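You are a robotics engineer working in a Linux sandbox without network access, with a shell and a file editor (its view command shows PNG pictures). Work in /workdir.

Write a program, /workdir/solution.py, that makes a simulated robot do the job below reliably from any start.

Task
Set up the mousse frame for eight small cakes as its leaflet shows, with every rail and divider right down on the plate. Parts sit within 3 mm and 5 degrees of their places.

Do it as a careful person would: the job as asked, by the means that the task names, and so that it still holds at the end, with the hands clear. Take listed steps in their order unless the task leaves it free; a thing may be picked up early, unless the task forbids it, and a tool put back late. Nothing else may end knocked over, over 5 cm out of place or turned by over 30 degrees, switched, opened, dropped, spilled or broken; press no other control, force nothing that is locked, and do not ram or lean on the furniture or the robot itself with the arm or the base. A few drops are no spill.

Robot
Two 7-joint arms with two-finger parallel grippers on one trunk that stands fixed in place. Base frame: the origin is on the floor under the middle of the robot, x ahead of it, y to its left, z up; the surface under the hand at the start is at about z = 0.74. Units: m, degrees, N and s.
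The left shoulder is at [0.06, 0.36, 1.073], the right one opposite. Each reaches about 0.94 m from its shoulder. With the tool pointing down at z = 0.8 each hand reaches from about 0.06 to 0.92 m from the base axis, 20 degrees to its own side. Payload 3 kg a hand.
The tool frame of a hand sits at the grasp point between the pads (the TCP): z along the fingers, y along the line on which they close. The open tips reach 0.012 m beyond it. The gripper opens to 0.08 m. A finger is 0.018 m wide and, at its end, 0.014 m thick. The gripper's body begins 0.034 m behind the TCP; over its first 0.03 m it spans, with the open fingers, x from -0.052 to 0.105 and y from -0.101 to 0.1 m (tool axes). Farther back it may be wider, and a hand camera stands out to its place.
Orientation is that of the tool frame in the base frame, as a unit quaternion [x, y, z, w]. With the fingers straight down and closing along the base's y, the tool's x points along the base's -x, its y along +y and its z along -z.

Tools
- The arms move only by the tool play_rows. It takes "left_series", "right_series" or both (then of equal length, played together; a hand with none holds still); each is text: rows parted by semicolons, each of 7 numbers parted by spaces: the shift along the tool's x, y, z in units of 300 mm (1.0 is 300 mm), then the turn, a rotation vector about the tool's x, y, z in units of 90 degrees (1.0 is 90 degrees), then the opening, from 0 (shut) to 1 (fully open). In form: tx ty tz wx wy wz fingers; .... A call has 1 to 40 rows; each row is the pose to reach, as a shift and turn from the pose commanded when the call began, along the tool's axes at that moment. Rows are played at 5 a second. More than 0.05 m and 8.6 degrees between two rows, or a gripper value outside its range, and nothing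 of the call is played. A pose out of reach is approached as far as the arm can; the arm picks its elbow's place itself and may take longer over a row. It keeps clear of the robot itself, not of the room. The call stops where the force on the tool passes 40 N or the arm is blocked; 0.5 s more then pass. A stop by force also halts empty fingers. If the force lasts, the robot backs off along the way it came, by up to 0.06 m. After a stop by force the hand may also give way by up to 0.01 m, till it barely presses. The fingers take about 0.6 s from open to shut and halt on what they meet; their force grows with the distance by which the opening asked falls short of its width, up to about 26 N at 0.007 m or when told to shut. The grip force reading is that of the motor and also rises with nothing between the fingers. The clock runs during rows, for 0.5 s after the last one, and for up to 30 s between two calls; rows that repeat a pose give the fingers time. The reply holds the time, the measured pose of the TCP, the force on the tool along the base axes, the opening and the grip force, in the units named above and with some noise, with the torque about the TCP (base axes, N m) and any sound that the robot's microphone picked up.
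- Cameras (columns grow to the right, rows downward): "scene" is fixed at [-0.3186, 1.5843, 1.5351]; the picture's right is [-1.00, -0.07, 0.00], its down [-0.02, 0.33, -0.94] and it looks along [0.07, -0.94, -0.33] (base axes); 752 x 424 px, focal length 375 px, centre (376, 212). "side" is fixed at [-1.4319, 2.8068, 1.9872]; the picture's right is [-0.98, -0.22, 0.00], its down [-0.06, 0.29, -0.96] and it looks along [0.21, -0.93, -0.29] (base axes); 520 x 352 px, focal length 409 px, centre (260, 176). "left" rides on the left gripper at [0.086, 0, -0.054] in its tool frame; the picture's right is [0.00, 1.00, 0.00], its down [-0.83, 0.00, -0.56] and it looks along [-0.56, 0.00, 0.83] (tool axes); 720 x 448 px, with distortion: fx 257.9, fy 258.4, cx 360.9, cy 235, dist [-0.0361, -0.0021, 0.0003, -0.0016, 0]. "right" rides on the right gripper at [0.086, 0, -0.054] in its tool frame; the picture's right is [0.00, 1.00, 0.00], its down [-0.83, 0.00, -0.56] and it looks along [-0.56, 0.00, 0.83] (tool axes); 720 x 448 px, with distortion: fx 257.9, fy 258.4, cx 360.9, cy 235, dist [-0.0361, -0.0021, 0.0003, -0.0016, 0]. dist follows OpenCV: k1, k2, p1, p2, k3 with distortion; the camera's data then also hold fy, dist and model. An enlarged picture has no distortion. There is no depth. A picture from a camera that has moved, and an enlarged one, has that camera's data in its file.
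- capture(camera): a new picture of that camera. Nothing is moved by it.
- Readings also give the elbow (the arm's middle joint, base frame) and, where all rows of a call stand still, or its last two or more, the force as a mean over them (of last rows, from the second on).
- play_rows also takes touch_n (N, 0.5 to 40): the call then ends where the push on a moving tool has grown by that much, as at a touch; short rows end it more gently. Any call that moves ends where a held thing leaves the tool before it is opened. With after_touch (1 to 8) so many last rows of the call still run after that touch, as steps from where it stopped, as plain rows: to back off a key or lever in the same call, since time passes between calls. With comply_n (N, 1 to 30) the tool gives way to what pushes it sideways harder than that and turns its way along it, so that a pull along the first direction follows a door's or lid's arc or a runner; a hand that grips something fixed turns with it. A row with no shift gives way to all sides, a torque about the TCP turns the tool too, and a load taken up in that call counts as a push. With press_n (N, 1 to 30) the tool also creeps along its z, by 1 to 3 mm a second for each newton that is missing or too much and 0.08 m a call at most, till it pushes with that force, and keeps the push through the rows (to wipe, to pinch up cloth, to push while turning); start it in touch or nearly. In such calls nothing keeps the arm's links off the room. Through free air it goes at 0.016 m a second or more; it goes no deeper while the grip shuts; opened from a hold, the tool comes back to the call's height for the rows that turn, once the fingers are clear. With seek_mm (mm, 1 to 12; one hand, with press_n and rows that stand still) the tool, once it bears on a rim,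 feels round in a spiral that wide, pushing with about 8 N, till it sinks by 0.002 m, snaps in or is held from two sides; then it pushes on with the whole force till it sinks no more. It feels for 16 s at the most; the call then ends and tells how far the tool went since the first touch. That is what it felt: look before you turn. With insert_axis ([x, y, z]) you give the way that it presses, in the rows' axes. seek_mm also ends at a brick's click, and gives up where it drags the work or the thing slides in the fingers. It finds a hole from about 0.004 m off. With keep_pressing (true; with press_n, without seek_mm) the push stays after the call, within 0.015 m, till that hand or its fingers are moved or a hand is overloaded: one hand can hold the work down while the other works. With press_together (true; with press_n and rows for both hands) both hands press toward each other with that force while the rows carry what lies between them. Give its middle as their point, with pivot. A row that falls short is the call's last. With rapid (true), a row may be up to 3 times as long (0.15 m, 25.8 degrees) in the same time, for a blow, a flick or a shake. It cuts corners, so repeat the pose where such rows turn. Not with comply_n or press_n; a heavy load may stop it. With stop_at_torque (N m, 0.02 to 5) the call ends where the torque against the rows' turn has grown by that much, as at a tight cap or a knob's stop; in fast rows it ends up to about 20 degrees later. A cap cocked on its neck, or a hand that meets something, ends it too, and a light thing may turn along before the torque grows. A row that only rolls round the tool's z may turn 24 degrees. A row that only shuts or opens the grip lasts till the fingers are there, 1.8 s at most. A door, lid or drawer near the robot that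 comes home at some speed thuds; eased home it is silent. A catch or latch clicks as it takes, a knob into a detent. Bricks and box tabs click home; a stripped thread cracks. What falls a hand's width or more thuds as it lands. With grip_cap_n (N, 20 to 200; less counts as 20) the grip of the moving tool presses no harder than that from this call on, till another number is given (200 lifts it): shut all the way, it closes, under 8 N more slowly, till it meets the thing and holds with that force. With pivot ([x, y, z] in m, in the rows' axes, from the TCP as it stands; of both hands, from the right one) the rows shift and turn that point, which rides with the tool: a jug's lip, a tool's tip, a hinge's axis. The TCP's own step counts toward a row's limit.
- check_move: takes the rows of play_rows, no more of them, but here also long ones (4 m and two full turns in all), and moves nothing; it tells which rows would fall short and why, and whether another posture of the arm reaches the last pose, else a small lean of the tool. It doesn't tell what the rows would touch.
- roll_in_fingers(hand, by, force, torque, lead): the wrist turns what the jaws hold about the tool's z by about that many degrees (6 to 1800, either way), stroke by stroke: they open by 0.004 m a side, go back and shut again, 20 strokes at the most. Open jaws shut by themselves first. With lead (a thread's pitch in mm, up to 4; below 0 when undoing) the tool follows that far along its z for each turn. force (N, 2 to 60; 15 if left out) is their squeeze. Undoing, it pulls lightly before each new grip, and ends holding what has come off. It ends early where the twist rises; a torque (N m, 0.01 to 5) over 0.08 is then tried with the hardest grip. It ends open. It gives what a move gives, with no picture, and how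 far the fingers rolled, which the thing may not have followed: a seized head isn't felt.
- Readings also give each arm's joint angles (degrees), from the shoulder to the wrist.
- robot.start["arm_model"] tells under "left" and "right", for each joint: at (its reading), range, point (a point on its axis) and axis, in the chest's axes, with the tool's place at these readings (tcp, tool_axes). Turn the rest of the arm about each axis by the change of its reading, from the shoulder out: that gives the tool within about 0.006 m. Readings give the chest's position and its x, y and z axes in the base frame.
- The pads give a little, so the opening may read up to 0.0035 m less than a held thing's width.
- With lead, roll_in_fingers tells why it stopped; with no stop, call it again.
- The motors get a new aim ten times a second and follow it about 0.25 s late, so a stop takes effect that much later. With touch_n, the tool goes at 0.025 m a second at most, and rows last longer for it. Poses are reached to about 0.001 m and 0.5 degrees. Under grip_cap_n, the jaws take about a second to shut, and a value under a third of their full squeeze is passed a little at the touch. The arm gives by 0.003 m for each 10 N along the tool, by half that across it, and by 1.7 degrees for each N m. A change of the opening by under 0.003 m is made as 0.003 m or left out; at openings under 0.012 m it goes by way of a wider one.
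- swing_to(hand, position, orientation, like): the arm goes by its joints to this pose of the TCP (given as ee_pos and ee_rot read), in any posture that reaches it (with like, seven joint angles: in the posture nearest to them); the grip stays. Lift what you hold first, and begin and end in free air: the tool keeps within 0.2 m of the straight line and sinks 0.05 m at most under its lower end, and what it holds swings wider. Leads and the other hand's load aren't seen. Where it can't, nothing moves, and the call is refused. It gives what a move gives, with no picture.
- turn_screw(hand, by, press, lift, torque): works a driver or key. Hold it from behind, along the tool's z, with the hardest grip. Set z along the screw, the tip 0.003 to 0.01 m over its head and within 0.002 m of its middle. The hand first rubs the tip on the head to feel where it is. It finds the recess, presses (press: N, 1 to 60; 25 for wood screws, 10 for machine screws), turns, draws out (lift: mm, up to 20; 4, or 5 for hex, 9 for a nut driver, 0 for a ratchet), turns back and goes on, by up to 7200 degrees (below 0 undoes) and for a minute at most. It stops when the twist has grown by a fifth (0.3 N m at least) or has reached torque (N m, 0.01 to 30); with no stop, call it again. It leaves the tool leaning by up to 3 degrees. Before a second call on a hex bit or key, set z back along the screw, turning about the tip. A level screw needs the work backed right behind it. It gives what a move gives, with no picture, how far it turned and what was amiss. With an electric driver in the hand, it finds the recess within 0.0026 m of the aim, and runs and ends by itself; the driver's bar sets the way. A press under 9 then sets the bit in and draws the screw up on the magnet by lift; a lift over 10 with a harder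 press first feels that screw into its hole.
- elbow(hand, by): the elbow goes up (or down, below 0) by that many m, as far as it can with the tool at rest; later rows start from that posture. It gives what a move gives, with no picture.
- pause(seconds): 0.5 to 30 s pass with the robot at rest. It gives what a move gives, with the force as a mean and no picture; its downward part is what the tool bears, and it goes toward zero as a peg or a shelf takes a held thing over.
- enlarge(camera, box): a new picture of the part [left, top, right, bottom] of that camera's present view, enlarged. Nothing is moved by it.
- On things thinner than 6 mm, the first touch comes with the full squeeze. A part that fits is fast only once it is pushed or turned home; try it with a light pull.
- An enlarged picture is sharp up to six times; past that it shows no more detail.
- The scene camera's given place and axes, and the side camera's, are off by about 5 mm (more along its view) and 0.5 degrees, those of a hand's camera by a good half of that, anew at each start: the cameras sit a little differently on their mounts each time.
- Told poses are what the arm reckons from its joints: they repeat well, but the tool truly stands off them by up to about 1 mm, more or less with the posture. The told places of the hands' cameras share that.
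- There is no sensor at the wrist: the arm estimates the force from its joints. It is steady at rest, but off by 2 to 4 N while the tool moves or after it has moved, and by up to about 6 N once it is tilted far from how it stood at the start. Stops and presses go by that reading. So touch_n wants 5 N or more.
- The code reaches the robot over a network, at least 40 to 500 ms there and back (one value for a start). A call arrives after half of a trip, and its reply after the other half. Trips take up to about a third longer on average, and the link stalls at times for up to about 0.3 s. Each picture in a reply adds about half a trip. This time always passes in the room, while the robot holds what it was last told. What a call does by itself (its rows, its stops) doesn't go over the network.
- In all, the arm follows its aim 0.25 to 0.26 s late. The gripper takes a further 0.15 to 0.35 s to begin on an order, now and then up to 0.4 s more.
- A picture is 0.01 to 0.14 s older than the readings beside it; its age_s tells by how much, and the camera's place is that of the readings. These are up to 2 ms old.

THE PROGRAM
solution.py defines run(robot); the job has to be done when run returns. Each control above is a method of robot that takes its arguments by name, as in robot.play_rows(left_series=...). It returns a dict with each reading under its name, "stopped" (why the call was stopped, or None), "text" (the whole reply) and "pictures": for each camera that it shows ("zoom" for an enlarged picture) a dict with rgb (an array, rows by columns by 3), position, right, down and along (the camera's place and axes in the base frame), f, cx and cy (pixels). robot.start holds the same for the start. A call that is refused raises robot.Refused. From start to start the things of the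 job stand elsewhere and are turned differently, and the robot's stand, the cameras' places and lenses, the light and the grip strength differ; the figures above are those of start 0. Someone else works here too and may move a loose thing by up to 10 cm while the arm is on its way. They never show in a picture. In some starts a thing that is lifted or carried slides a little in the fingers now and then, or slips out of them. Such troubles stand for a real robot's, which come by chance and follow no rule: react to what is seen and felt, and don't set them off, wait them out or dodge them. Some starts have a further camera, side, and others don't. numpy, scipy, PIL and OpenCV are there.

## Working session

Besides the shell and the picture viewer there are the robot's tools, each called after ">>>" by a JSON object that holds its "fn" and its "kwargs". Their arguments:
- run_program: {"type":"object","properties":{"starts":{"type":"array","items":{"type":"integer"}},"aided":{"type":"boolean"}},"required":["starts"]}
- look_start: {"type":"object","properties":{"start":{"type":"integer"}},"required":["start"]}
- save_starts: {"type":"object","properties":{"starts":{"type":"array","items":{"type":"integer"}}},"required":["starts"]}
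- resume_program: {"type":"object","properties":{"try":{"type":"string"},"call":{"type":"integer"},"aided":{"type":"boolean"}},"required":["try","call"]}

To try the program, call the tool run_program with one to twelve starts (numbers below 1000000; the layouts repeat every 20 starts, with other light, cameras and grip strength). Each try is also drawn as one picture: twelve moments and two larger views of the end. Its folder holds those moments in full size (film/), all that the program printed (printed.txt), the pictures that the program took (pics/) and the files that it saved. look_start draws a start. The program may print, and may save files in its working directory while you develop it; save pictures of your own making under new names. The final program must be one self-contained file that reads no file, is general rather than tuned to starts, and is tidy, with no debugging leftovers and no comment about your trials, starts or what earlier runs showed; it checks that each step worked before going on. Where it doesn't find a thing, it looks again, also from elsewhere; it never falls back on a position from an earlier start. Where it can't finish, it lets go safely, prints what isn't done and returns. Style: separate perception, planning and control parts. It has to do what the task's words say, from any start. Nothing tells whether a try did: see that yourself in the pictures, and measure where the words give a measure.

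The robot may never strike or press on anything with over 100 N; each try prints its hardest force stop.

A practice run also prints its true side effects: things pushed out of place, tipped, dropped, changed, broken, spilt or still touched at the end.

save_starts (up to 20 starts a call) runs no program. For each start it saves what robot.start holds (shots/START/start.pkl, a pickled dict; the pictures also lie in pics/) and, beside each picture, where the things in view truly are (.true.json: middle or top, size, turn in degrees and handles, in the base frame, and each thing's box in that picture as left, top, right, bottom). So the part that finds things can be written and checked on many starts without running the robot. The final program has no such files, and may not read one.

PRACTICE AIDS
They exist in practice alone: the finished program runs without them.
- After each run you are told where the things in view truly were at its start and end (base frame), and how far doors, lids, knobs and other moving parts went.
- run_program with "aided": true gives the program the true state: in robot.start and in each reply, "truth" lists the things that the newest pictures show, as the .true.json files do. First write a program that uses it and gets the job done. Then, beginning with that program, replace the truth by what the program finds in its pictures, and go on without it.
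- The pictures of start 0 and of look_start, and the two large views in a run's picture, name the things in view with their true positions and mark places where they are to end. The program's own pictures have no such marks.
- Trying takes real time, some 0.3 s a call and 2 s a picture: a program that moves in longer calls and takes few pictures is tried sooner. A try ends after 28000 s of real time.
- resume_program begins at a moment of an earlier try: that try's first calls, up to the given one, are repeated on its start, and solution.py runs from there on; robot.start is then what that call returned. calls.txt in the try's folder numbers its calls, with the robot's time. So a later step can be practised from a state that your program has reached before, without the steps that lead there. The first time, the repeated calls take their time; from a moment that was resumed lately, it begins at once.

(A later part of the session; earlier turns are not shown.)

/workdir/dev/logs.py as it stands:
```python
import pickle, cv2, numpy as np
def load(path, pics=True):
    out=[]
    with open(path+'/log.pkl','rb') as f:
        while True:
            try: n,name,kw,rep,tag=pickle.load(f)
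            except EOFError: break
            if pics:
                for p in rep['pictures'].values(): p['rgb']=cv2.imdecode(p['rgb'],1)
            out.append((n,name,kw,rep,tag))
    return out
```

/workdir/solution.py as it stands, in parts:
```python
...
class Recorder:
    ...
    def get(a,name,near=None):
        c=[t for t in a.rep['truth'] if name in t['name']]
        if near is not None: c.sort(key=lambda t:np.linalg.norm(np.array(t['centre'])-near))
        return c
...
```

View /workdir/dev/a.png

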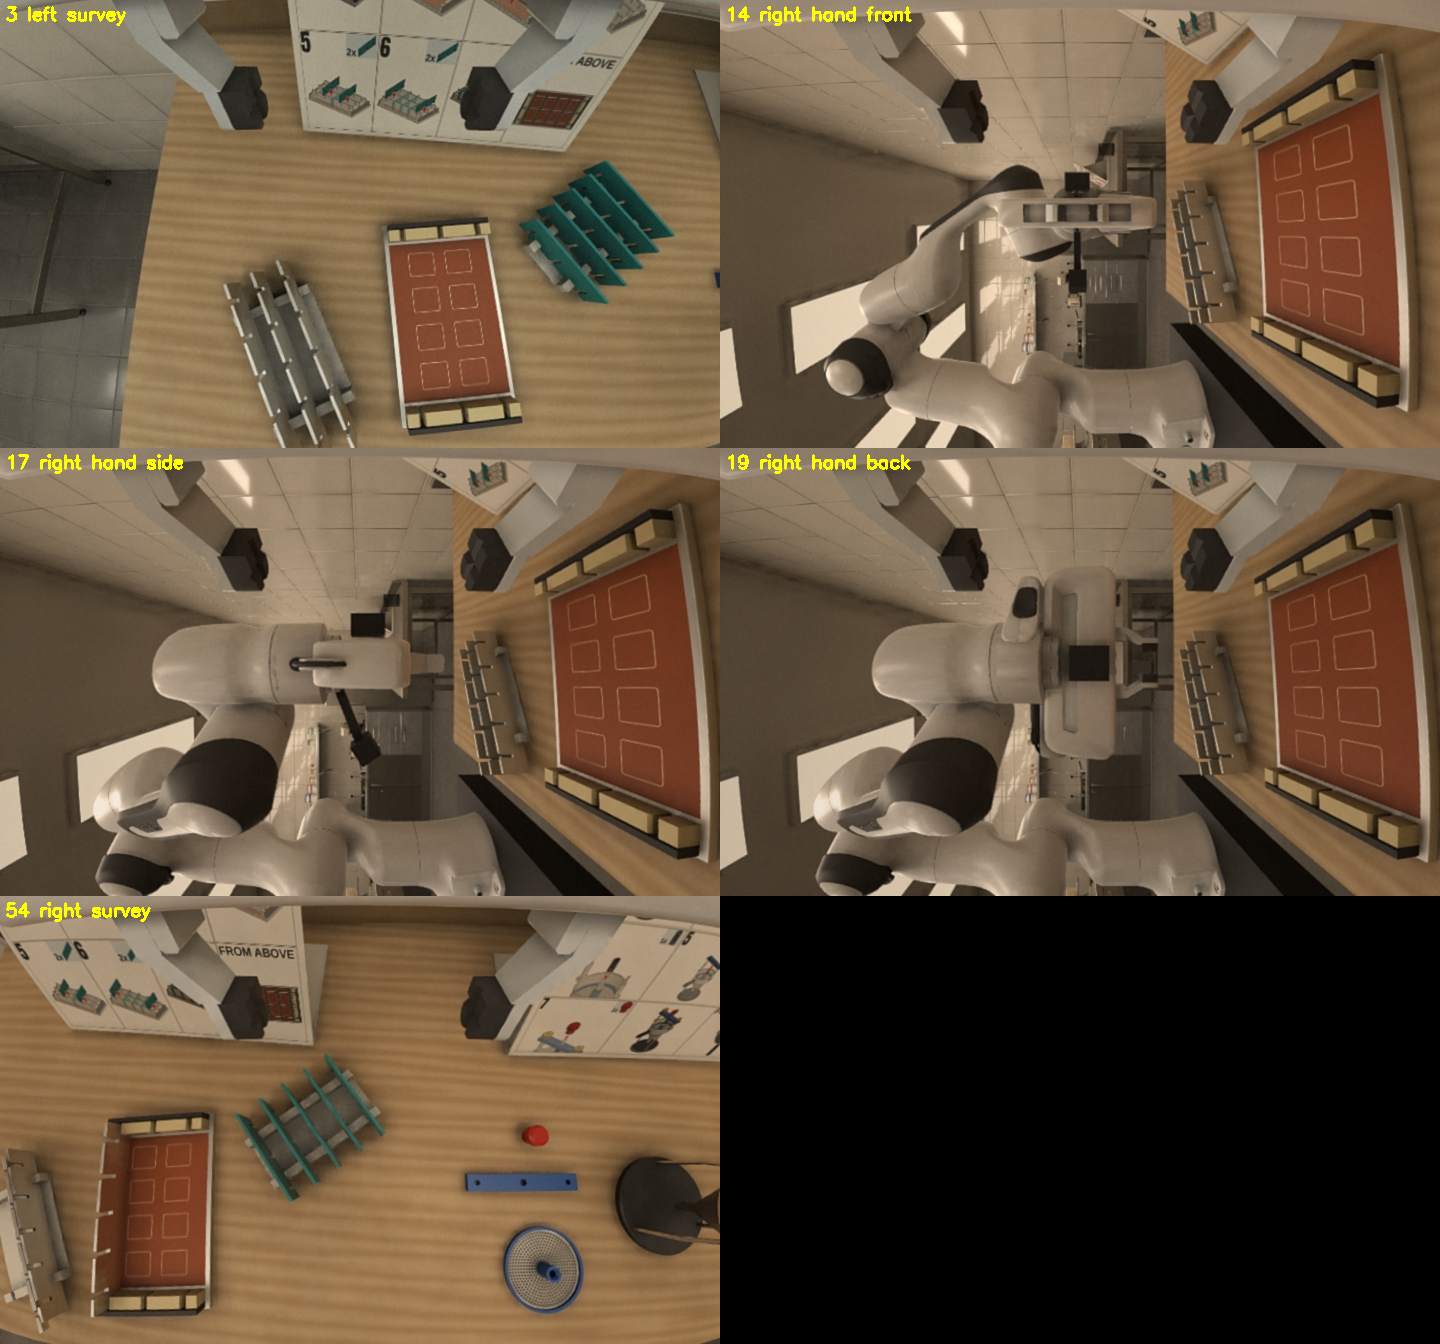

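View /workdir/dev/b.png

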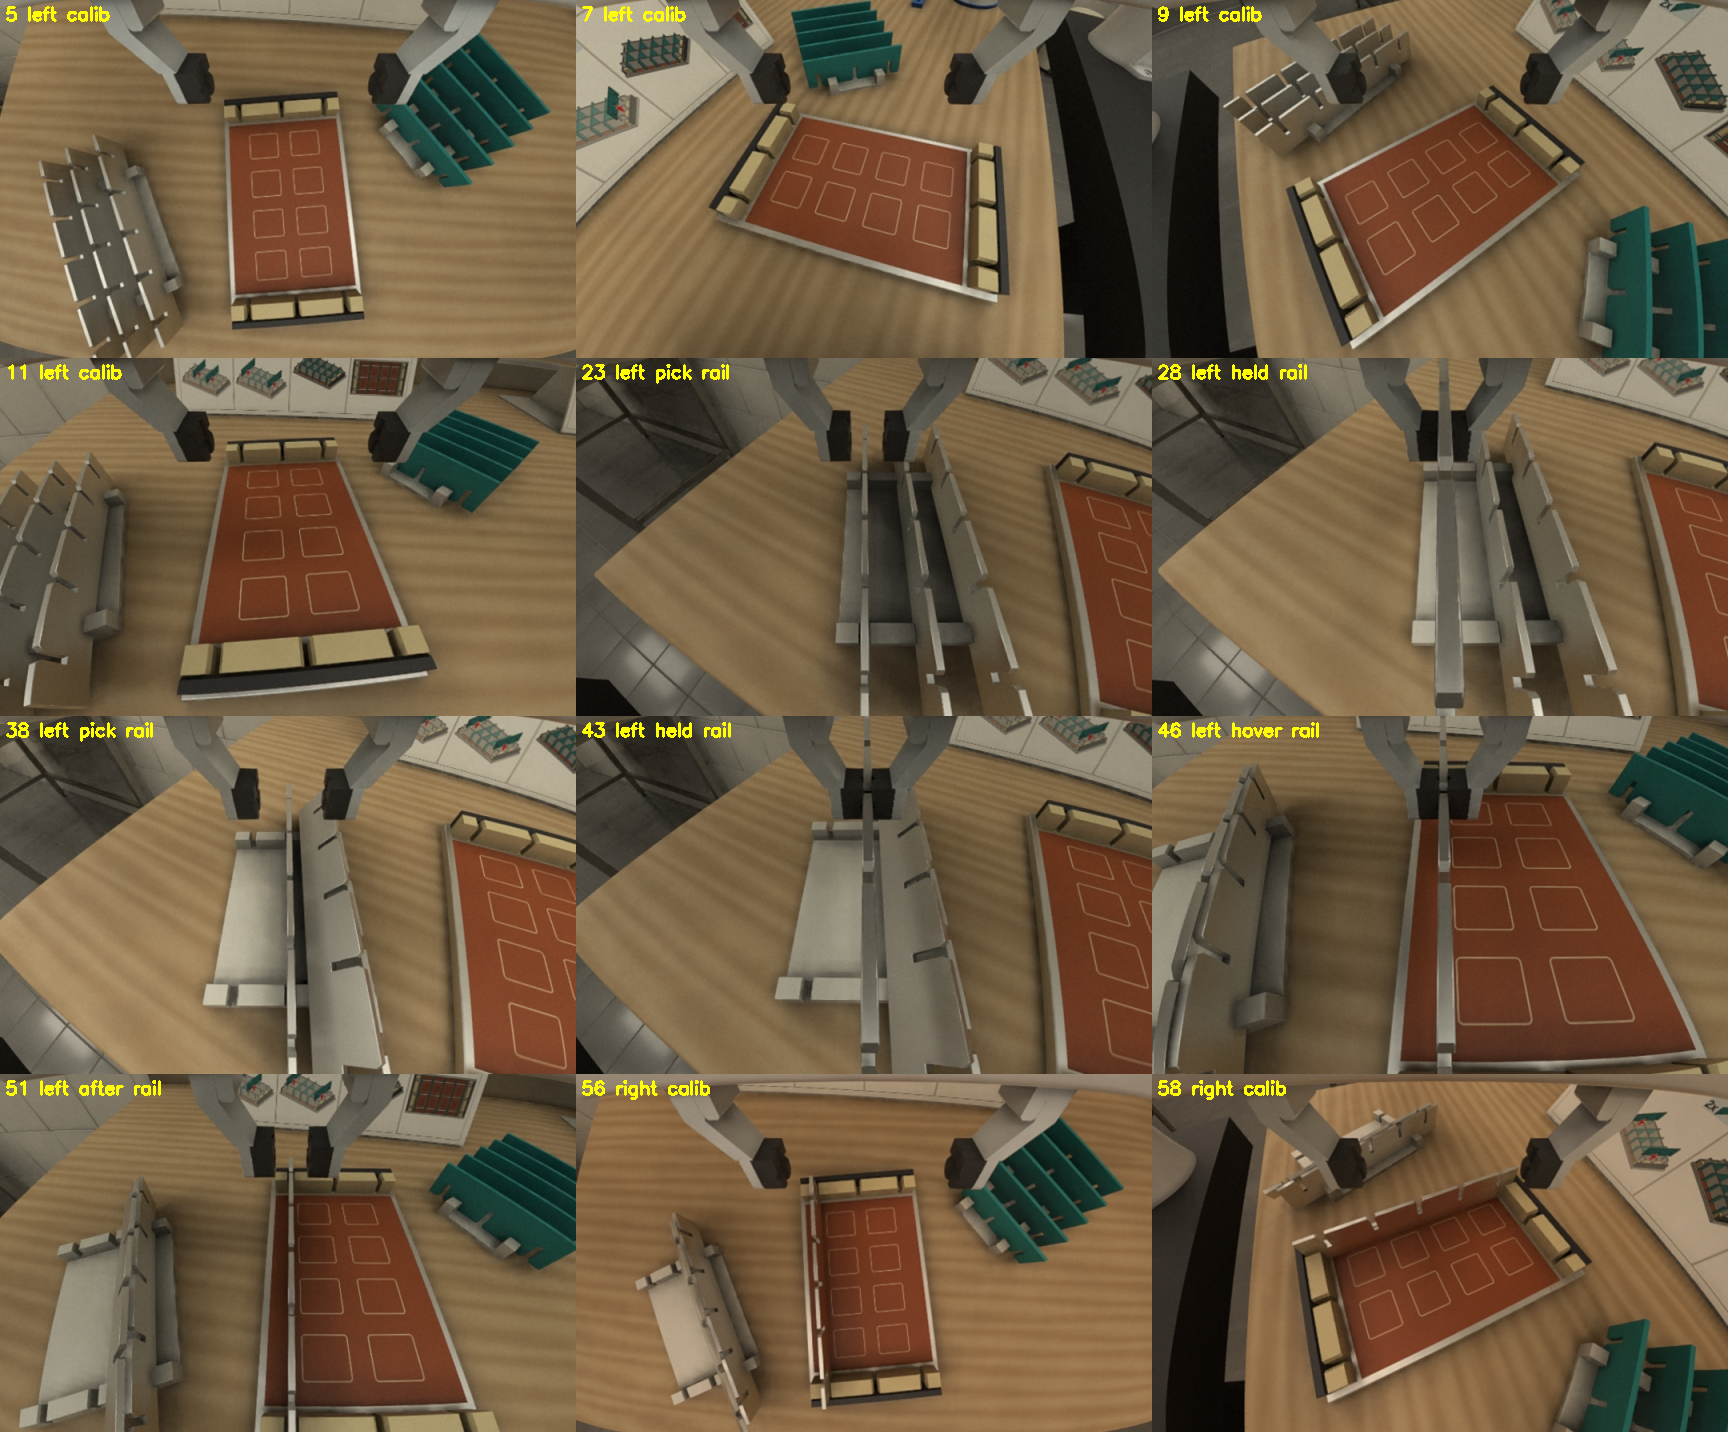

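```bash
cd /workdir/dev; python - <<'E'
from logs import load
import cv2, numpy as np
ims=[]
for s in (1,2,12,13,15,16,17,18):
    L=load('../runs/007_start%d'%s)
    k=0
    for n,name,kw,rep,tag in L:
        if tag and 'stray' in tag:
            if k%3==0:
                p=list(rep['pictures'].values())[0]
                im=p['rgb'][::-1,::-1,::-1].copy()[60:440,110:610]
                im=cv2.resize(im,None,fx=.76,fy=.76,interpolation=cv2.INTER_AREA)
                cv2.putText(im,'%d/%d %s'%(s,n,tag[6:]),(5,20),0,0.6,(0,255,255),2); ims.append(im)
                odd=[(t['name'][-4:],t['centre'],t['yaw'],t['tilt']) for t in rep['truth'] if tag[6:] in t['name'] and (t['tilt']>3 or abs(t['centre'][2]-0.7675)>0.003)]
                print(s,n,odd)
            k+=1
cols=5; h,w=ims[0].shape[:2]; rows=(len(ims)+cols-1)//cols
M=np.zeros((rows*h,cols*w,3),np.uint8)
for k,im in enumerate(ims): M[k//cols*h:k//cols*h+h,k%cols*w:k%cols*w+w]=im
cv2.imwrite('a.png',M)
L=load('../runs/007_start1')
o=[]
for n,name,kw,rep,tag in L:
    if tag and 'hand' in tag:
        im=rep['pictures']['right']['rgb'][::-1,::-1,::-1][90:330,270:480]
        o.append(cv2.resize(np.ascontiguousarray(np.rot90(im,-1)),None,fx=2.6,fy=2.6,interpolation=cv2.INTER_CUBIC))
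cv2.imwrite('b.png',np.hstack(o))
E
```

```text
1 32 [('rail', [0.384, 0.262, 0.774], 25.0, 41), ('rail', [0.4, 0.255, 0.766], 25.0, 8)]
1 133 [('ider', [0.388, -0.022, 0.749], -59.0, 92)]
2 37 [('rail', [0.493, 0.176, 0.76], -26.0, 0)]
2 52 [('rail', [0.493, 0.176, 0.76], -26.0, 0), ('rail', [0.496, 0.262, 0.742], -20.0, 90)]
2 93 [('ider', [0.424, -0.109, 0.778], 8.0, 0)]
2 138 [('ider', [0.419, -0.085, 0.76], 11.0, 90), ('ider', [0.388, -0.022, 0.765], 35.0, 4)]
12 22 [('rail', [0.545, 0.191, 0.76], 42.0, 0)]
12 78 [('ider', [0.644, -0.084, 0.765], -12.0, 4)]
12 108 [('ider', [0.644, -0.084, 0.765], -12.0, 4), ('ider', [0.602, -0.124, 0.775], -21.0, 13)]
13 22 [('rail', [0.475, 0.028, 0.762], -19.0, 93)]
13 93 [('ider', [0.46, -0.039, 0.779], 49.0, 6), ('ider', [0.48, -0.091, 0.78], 33.0, 96)]
15 52 [('rail', [0.452, 0.086, 0.762], -17.0, 90)]
15 108 [('ider', [0.459, 0.056, 0.782], 73.0, 11), ('ider', [0.506, 0.043, 0.778], 73.0, 6), ('ider', [0.416, 0.023, 0.77], 73.0, 90)]
15 138 [('ider', [0.459, 0.057, 0.782], 73.0, 11), ('ider', [0.506, 0.044, 0.778], 73.0, 5), ('ider', [0.417, 0.018, 0.769], 75.0, 90), ('ider', [0.552, 0.03, 0.774], 73.0, 3), ('ider', [0.36, 0.015, 0.76], 94.0, 67)]
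16 22 [('rail', [0.473, 0.18, 0.76], 7.0, 0)]
16 37 [('rail', [0.473, 0.18, 0.76], 7.0, 0), ('rail', [0.403, 0.061, 0.789], 36.0, 0)]
16 93 [('ider', [0.437, 0.008, 0.795], -51.0, 14), ('ider', [0.442, -0.127, 0.768], -27.0, 86)]
17 37 [('rail', [0.564, 0.136, 0.757], -28.0, 90), ('rail', [0.565, 0.184, 0.766], -30.0, 9)]
17 78 []
17 93 [('ider', [0.486, -0.139, 0.753], -40.0, 90)]
18 52 [('rail', [0.572, 0.168, 0.76], -31.0, 0)]
18 138 [('ider', [0.505, -0.205, 0.778], 23.0, 0)]
```

View /workdir/dev/a.png

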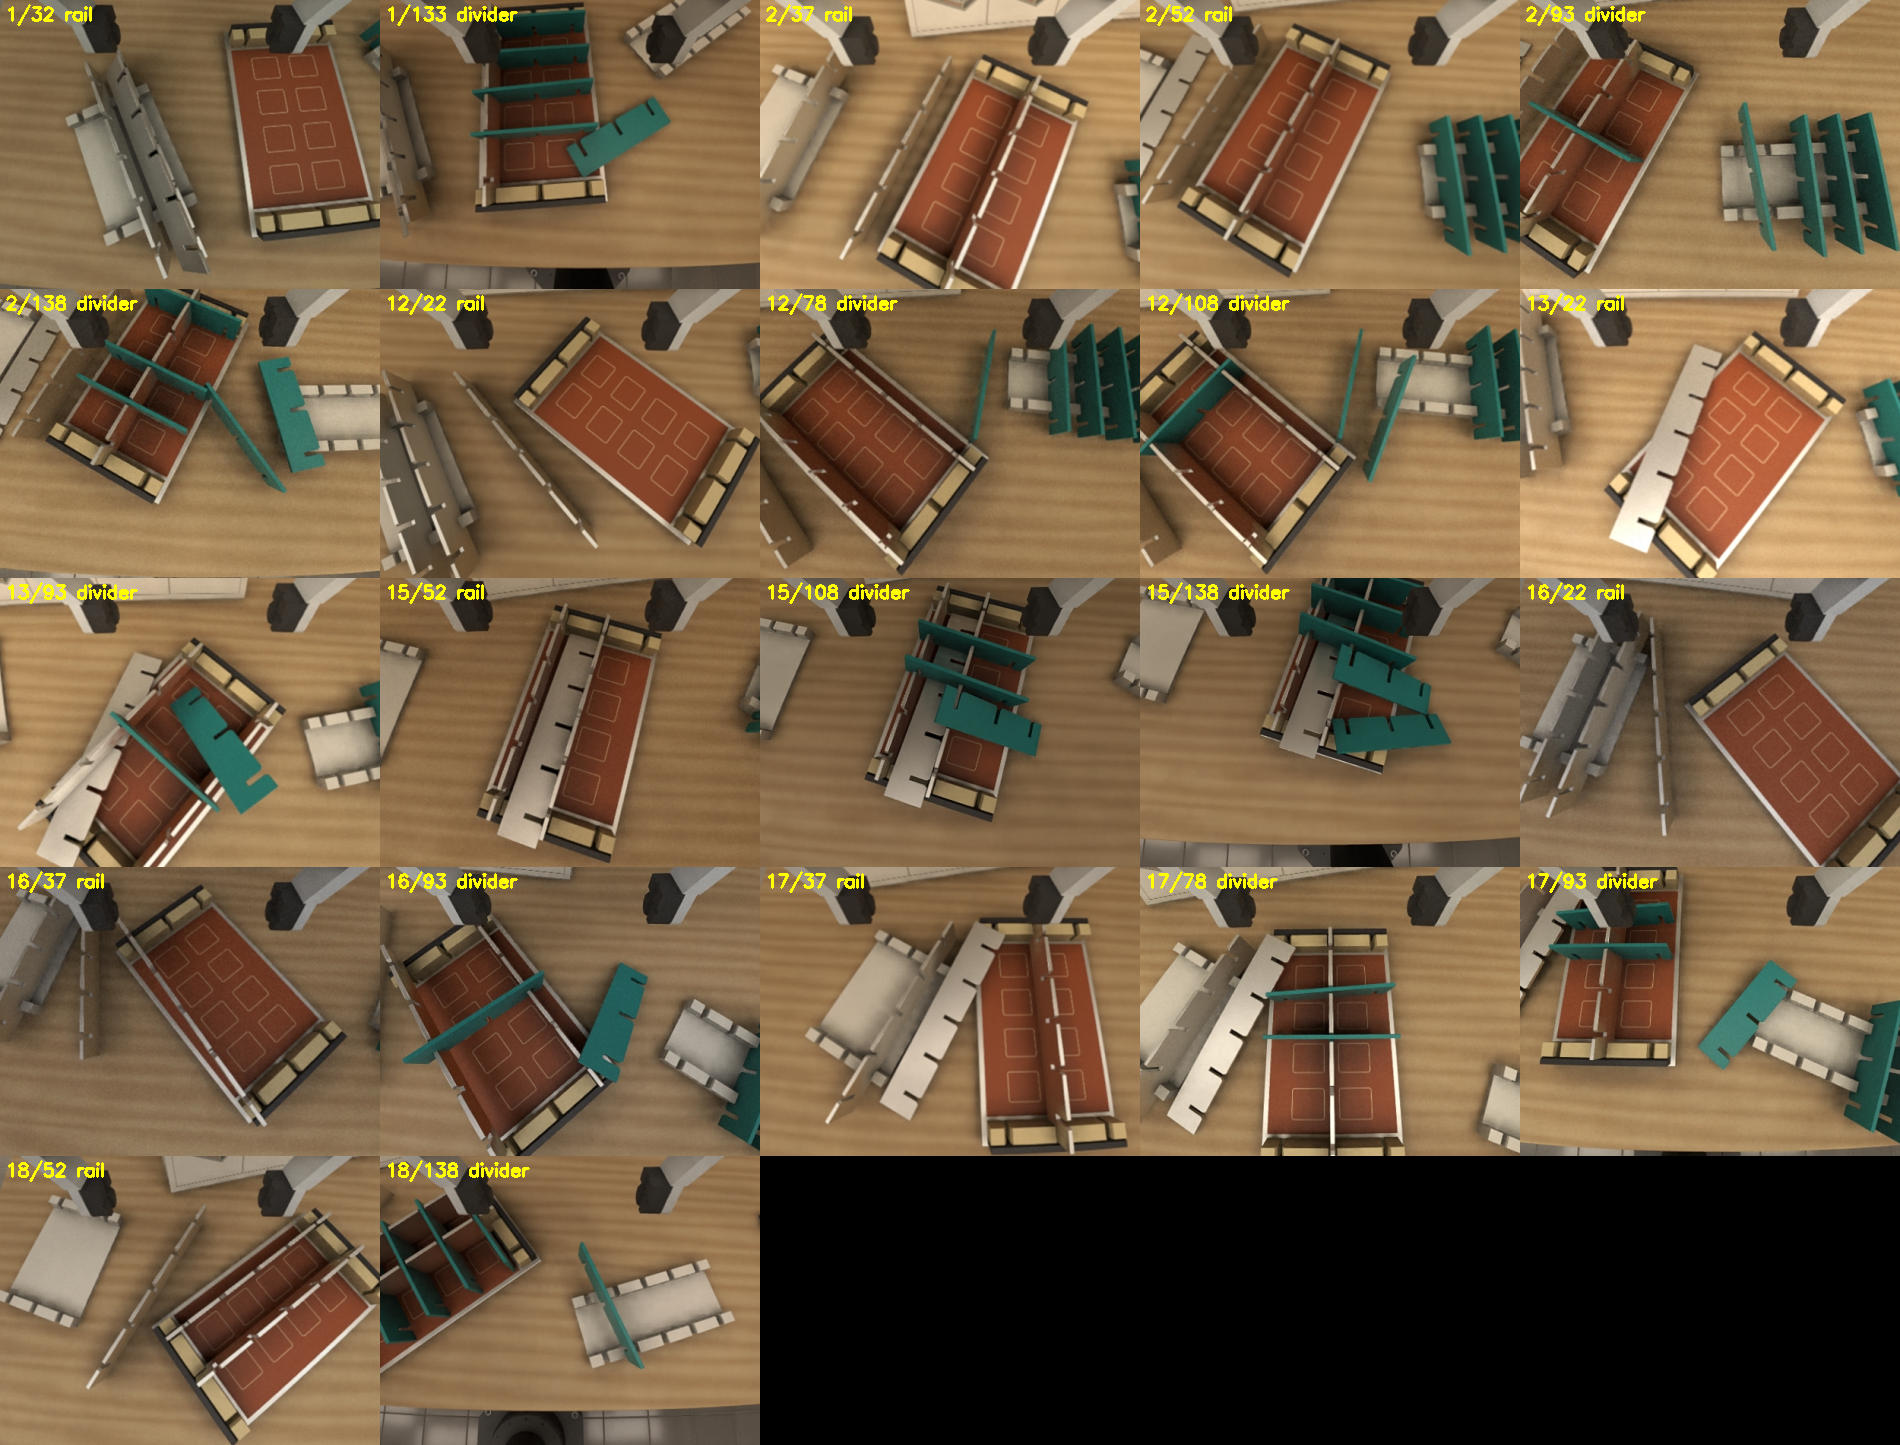

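View /workdir/dev/b.png

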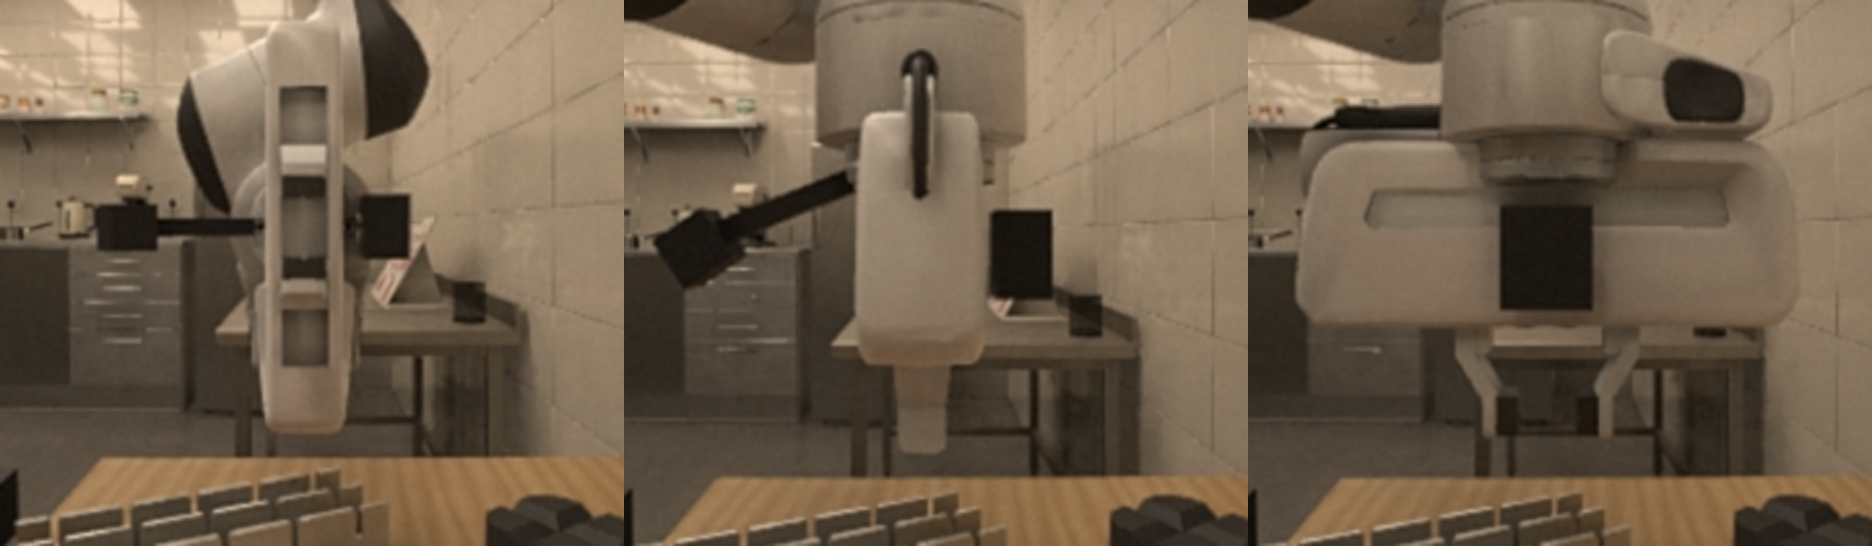

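```bash
cd /workdir/dev; python - <<'E'
import json,glob,numpy as np
from logs import load
for s in range(20):
    T={}
    for f in glob.glob('../shots/%d/pics/*.true.json'%s):
        d=json.load(open(f)); d=d['things'] if isinstance(d,dict) else d
        for t in d:
            if 'centre' in t: T[(t['name'],tuple(t['centre']))]=t
    g=lambda n:[t for k,t in T.items() if n in k[0]]
    o=[]
    for n in ('plate','leaflet','depositor','long drying','short drying'):
        for t in g(n): o.append('%s(%.2f,%.2f,%d)'%(n[:4],*t['centre'][:2],t['yaw']))
    r=g('short drying'); off=[]
    if r:
        y=np.radians(r[0]['yaw']); off=[round(1000*np.dot(np.array(t['centre'][:2])-r[0]['centre'][:2],[-np.sin(y),np.cos(y)])) for t in g('divider')]
    print(s,' '.join(o),off)
print({k[0]:(t['size'],t['foot_top_z']) for k,t in T.items()})
for s in (1,2,12,13,15,16,17,18):
    L=load('../runs/007_start%d'%s,False); last={}
    for n,name,kw,rep,tag in L:
        for t in rep.get('truth',[]):
            if 'plate' in t['name'] or 'rack' in t['name']:
                c=np.array(t['centre'])
                if t['name'] in last and np.linalg.norm(c-last[t['name']])>0.004: print(s,n,t['name'],c-last[t['name']])
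                last[t['name']]=c
        if rep.get('stopped'): print(s,n,rep['stopped'][:80])
E
```

```text
0 plat(0.57,0.05,-155) leaf(0.86,0.14,-85) long(0.53,0.32,-99) shor(0.66,-0.23,-74) [0, 0, 0, 0, 0]
1 plat(0.43,0.08,5) leaf(0.79,0.08,-95) long(0.38,0.29,-65) shor(0.55,-0.13,-54) [-1, -1, 0, 0, 1]
2 plat(0.47,0.08,-27) leaf(0.78,-0.02,-83) long(0.51,0.34,-111) shor(0.41,-0.17,-89) [-1, 0, 0, 0, 1]
3 plat(0.50,0.05,-172) leaf(0.79,0.12,-92) depo(0.46,-0.69,-90) long(0.47,0.24,-85) shor(0.54,-0.18,-64) [0, 1, 0, 0, 0]
4 plat(0.50,0.06,97) leaf(0.81,-0.07,-96) long(0.62,0.34,-100) shor(0.44,-0.21,-90) [0, 0, 0, 0, 0]
5 plat(0.54,0.06,93) leaf(0.76,-0.07,-83) long(0.43,0.32,-73) shor(0.37,-0.19,-64) [1, 0, 0, 0, 1]
6 plat(0.44,0.17,-27) leaf(0.76,0.18,-104) long(0.40,0.41,-119) shor(0.37,-0.12,-125) [0, -1, 0, -1, 0]
7 plat(0.50,0.06,-24) leaf(0.80,-0.02,-82) depo(0.51,-0.69,-90) long(0.61,0.28,-84) shor(0.50,-0.23,-89) [0, 0, 0, 0, 0]
8 plat(0.46,0.14,18) leaf(0.73,0.20,-87) long(0.43,0.39,-110) shor(0.56,-0.13,-59) [0, 1, 0, 0, 0]
9 plat(0.47,0.10,-99) leaf(0.79,-0.00,-98) long(0.45,0.38,-74) shor(0.46,-0.21,-81) [0, 1, 0, -1, 0]
10 plat(0.56,0.10,82) leaf(0.82,0.03,-75) long(0.56,0.36,-69) shor(0.45,-0.16,-52) [0, 1, 0, 1, 0]
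11 plat(0.49,0.06,-15) leaf(0.82,-0.03,-93) long(0.52,0.31,-89) shor(0.53,-0.17,-125) [0, 0, 0, 0, 1]
12 plat(0.58,0.06,51) long(0.51,0.33,-60) shor(0.65,-0.21,-96) [0, 0, 0, 1, 1]
13 plat(0.46,-0.04,-41) leaf(0.78,0.06,-90) long(0.53,0.24,-70) shor(0.48,-0.30,-81) [0, 0, 0, 0, 0]
14 plat(0.48,0.02,176) leaf(0.84,-0.01,-90) long(0.55,0.23,-81) shor(0.53,-0.28,-92) [0, 0, 0, -1, 0]
15 plat(0.46,0.06,163) leaf(0.76,0.01,-81) long(0.49,0.34,-104) shor(0.46,-0.25,-124) [-1, -1, 0, 0, 0]
16 plat(0.43,0.01,39) leaf(0.76,0.12,-99) long(0.49,0.28,-108) shor(0.38,-0.27,-123) [0, 0, 0, 0, -1]
17 plat(0.56,0.02,-180) leaf(0.88,0.11,-80) long(0.58,0.21,-120) shor(0.45,-0.24,-114) [1, 0, 0, 0, -1]
18 plat(0.55,0.02,126) leaf(0.86,-0.03,-76) long(0.62,0.29,-108) shor(0.50,-0.27,-74) [0, 0, 0, -1, -1]
19 plat(0.59,0.01,24) leaf(0.89,0.23,-38) long(0.52,0.24,-64) []
{'mousse frame plate': ([0.264, 0.152, 0.029], [0.74, 0.769]), 'long silver rail': ([0.24, 0.004, 0.04], [0.746, 0.786]), 'teal divider': ([0.136, 0.004, 0.04], [0.746, 0.786]), 'long drying rack': ([0.108, 0.156, 0.018], [0.74, 0.758]), 'frame leaflet': ([0.42, 0.193, 0.265], [0.74, 1.005])}
1 40 stopped in row 1 (left hand): the force on the tool changed by as much as was as
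2 22 stopped in row 6 (left hand): the force on the tool changed by as much as was as
2 47 stopped in row 2 (left hand): the held thing left the tool; the commanded pose i
13 37 stopped in row 5 (left hand): the force on the tool changed by as much as was as
13 52 stopped in row 6 (left hand): the force on the tool changed by as much as was as
13 138 stopped in row 3 (right hand): the force on the tool changed by as much as was a
15 37 stopped in row 6 (left hand): the force on the tool changed by as much as was as
16 78 stopped in row 4 (right hand): the force on the tool changed by as much as was a
16 105 mousse frame plate [-0.005  0.008  0.   ]
16 108 stopped in row 5 (right hand): the force on the tool changed by as much as was a
16 123 stopped in row 2 (right hand): the force on the tool changed by as much as was a
18 37 stopped in row 4 (left hand): the force on the tool changed by as much as was as
```

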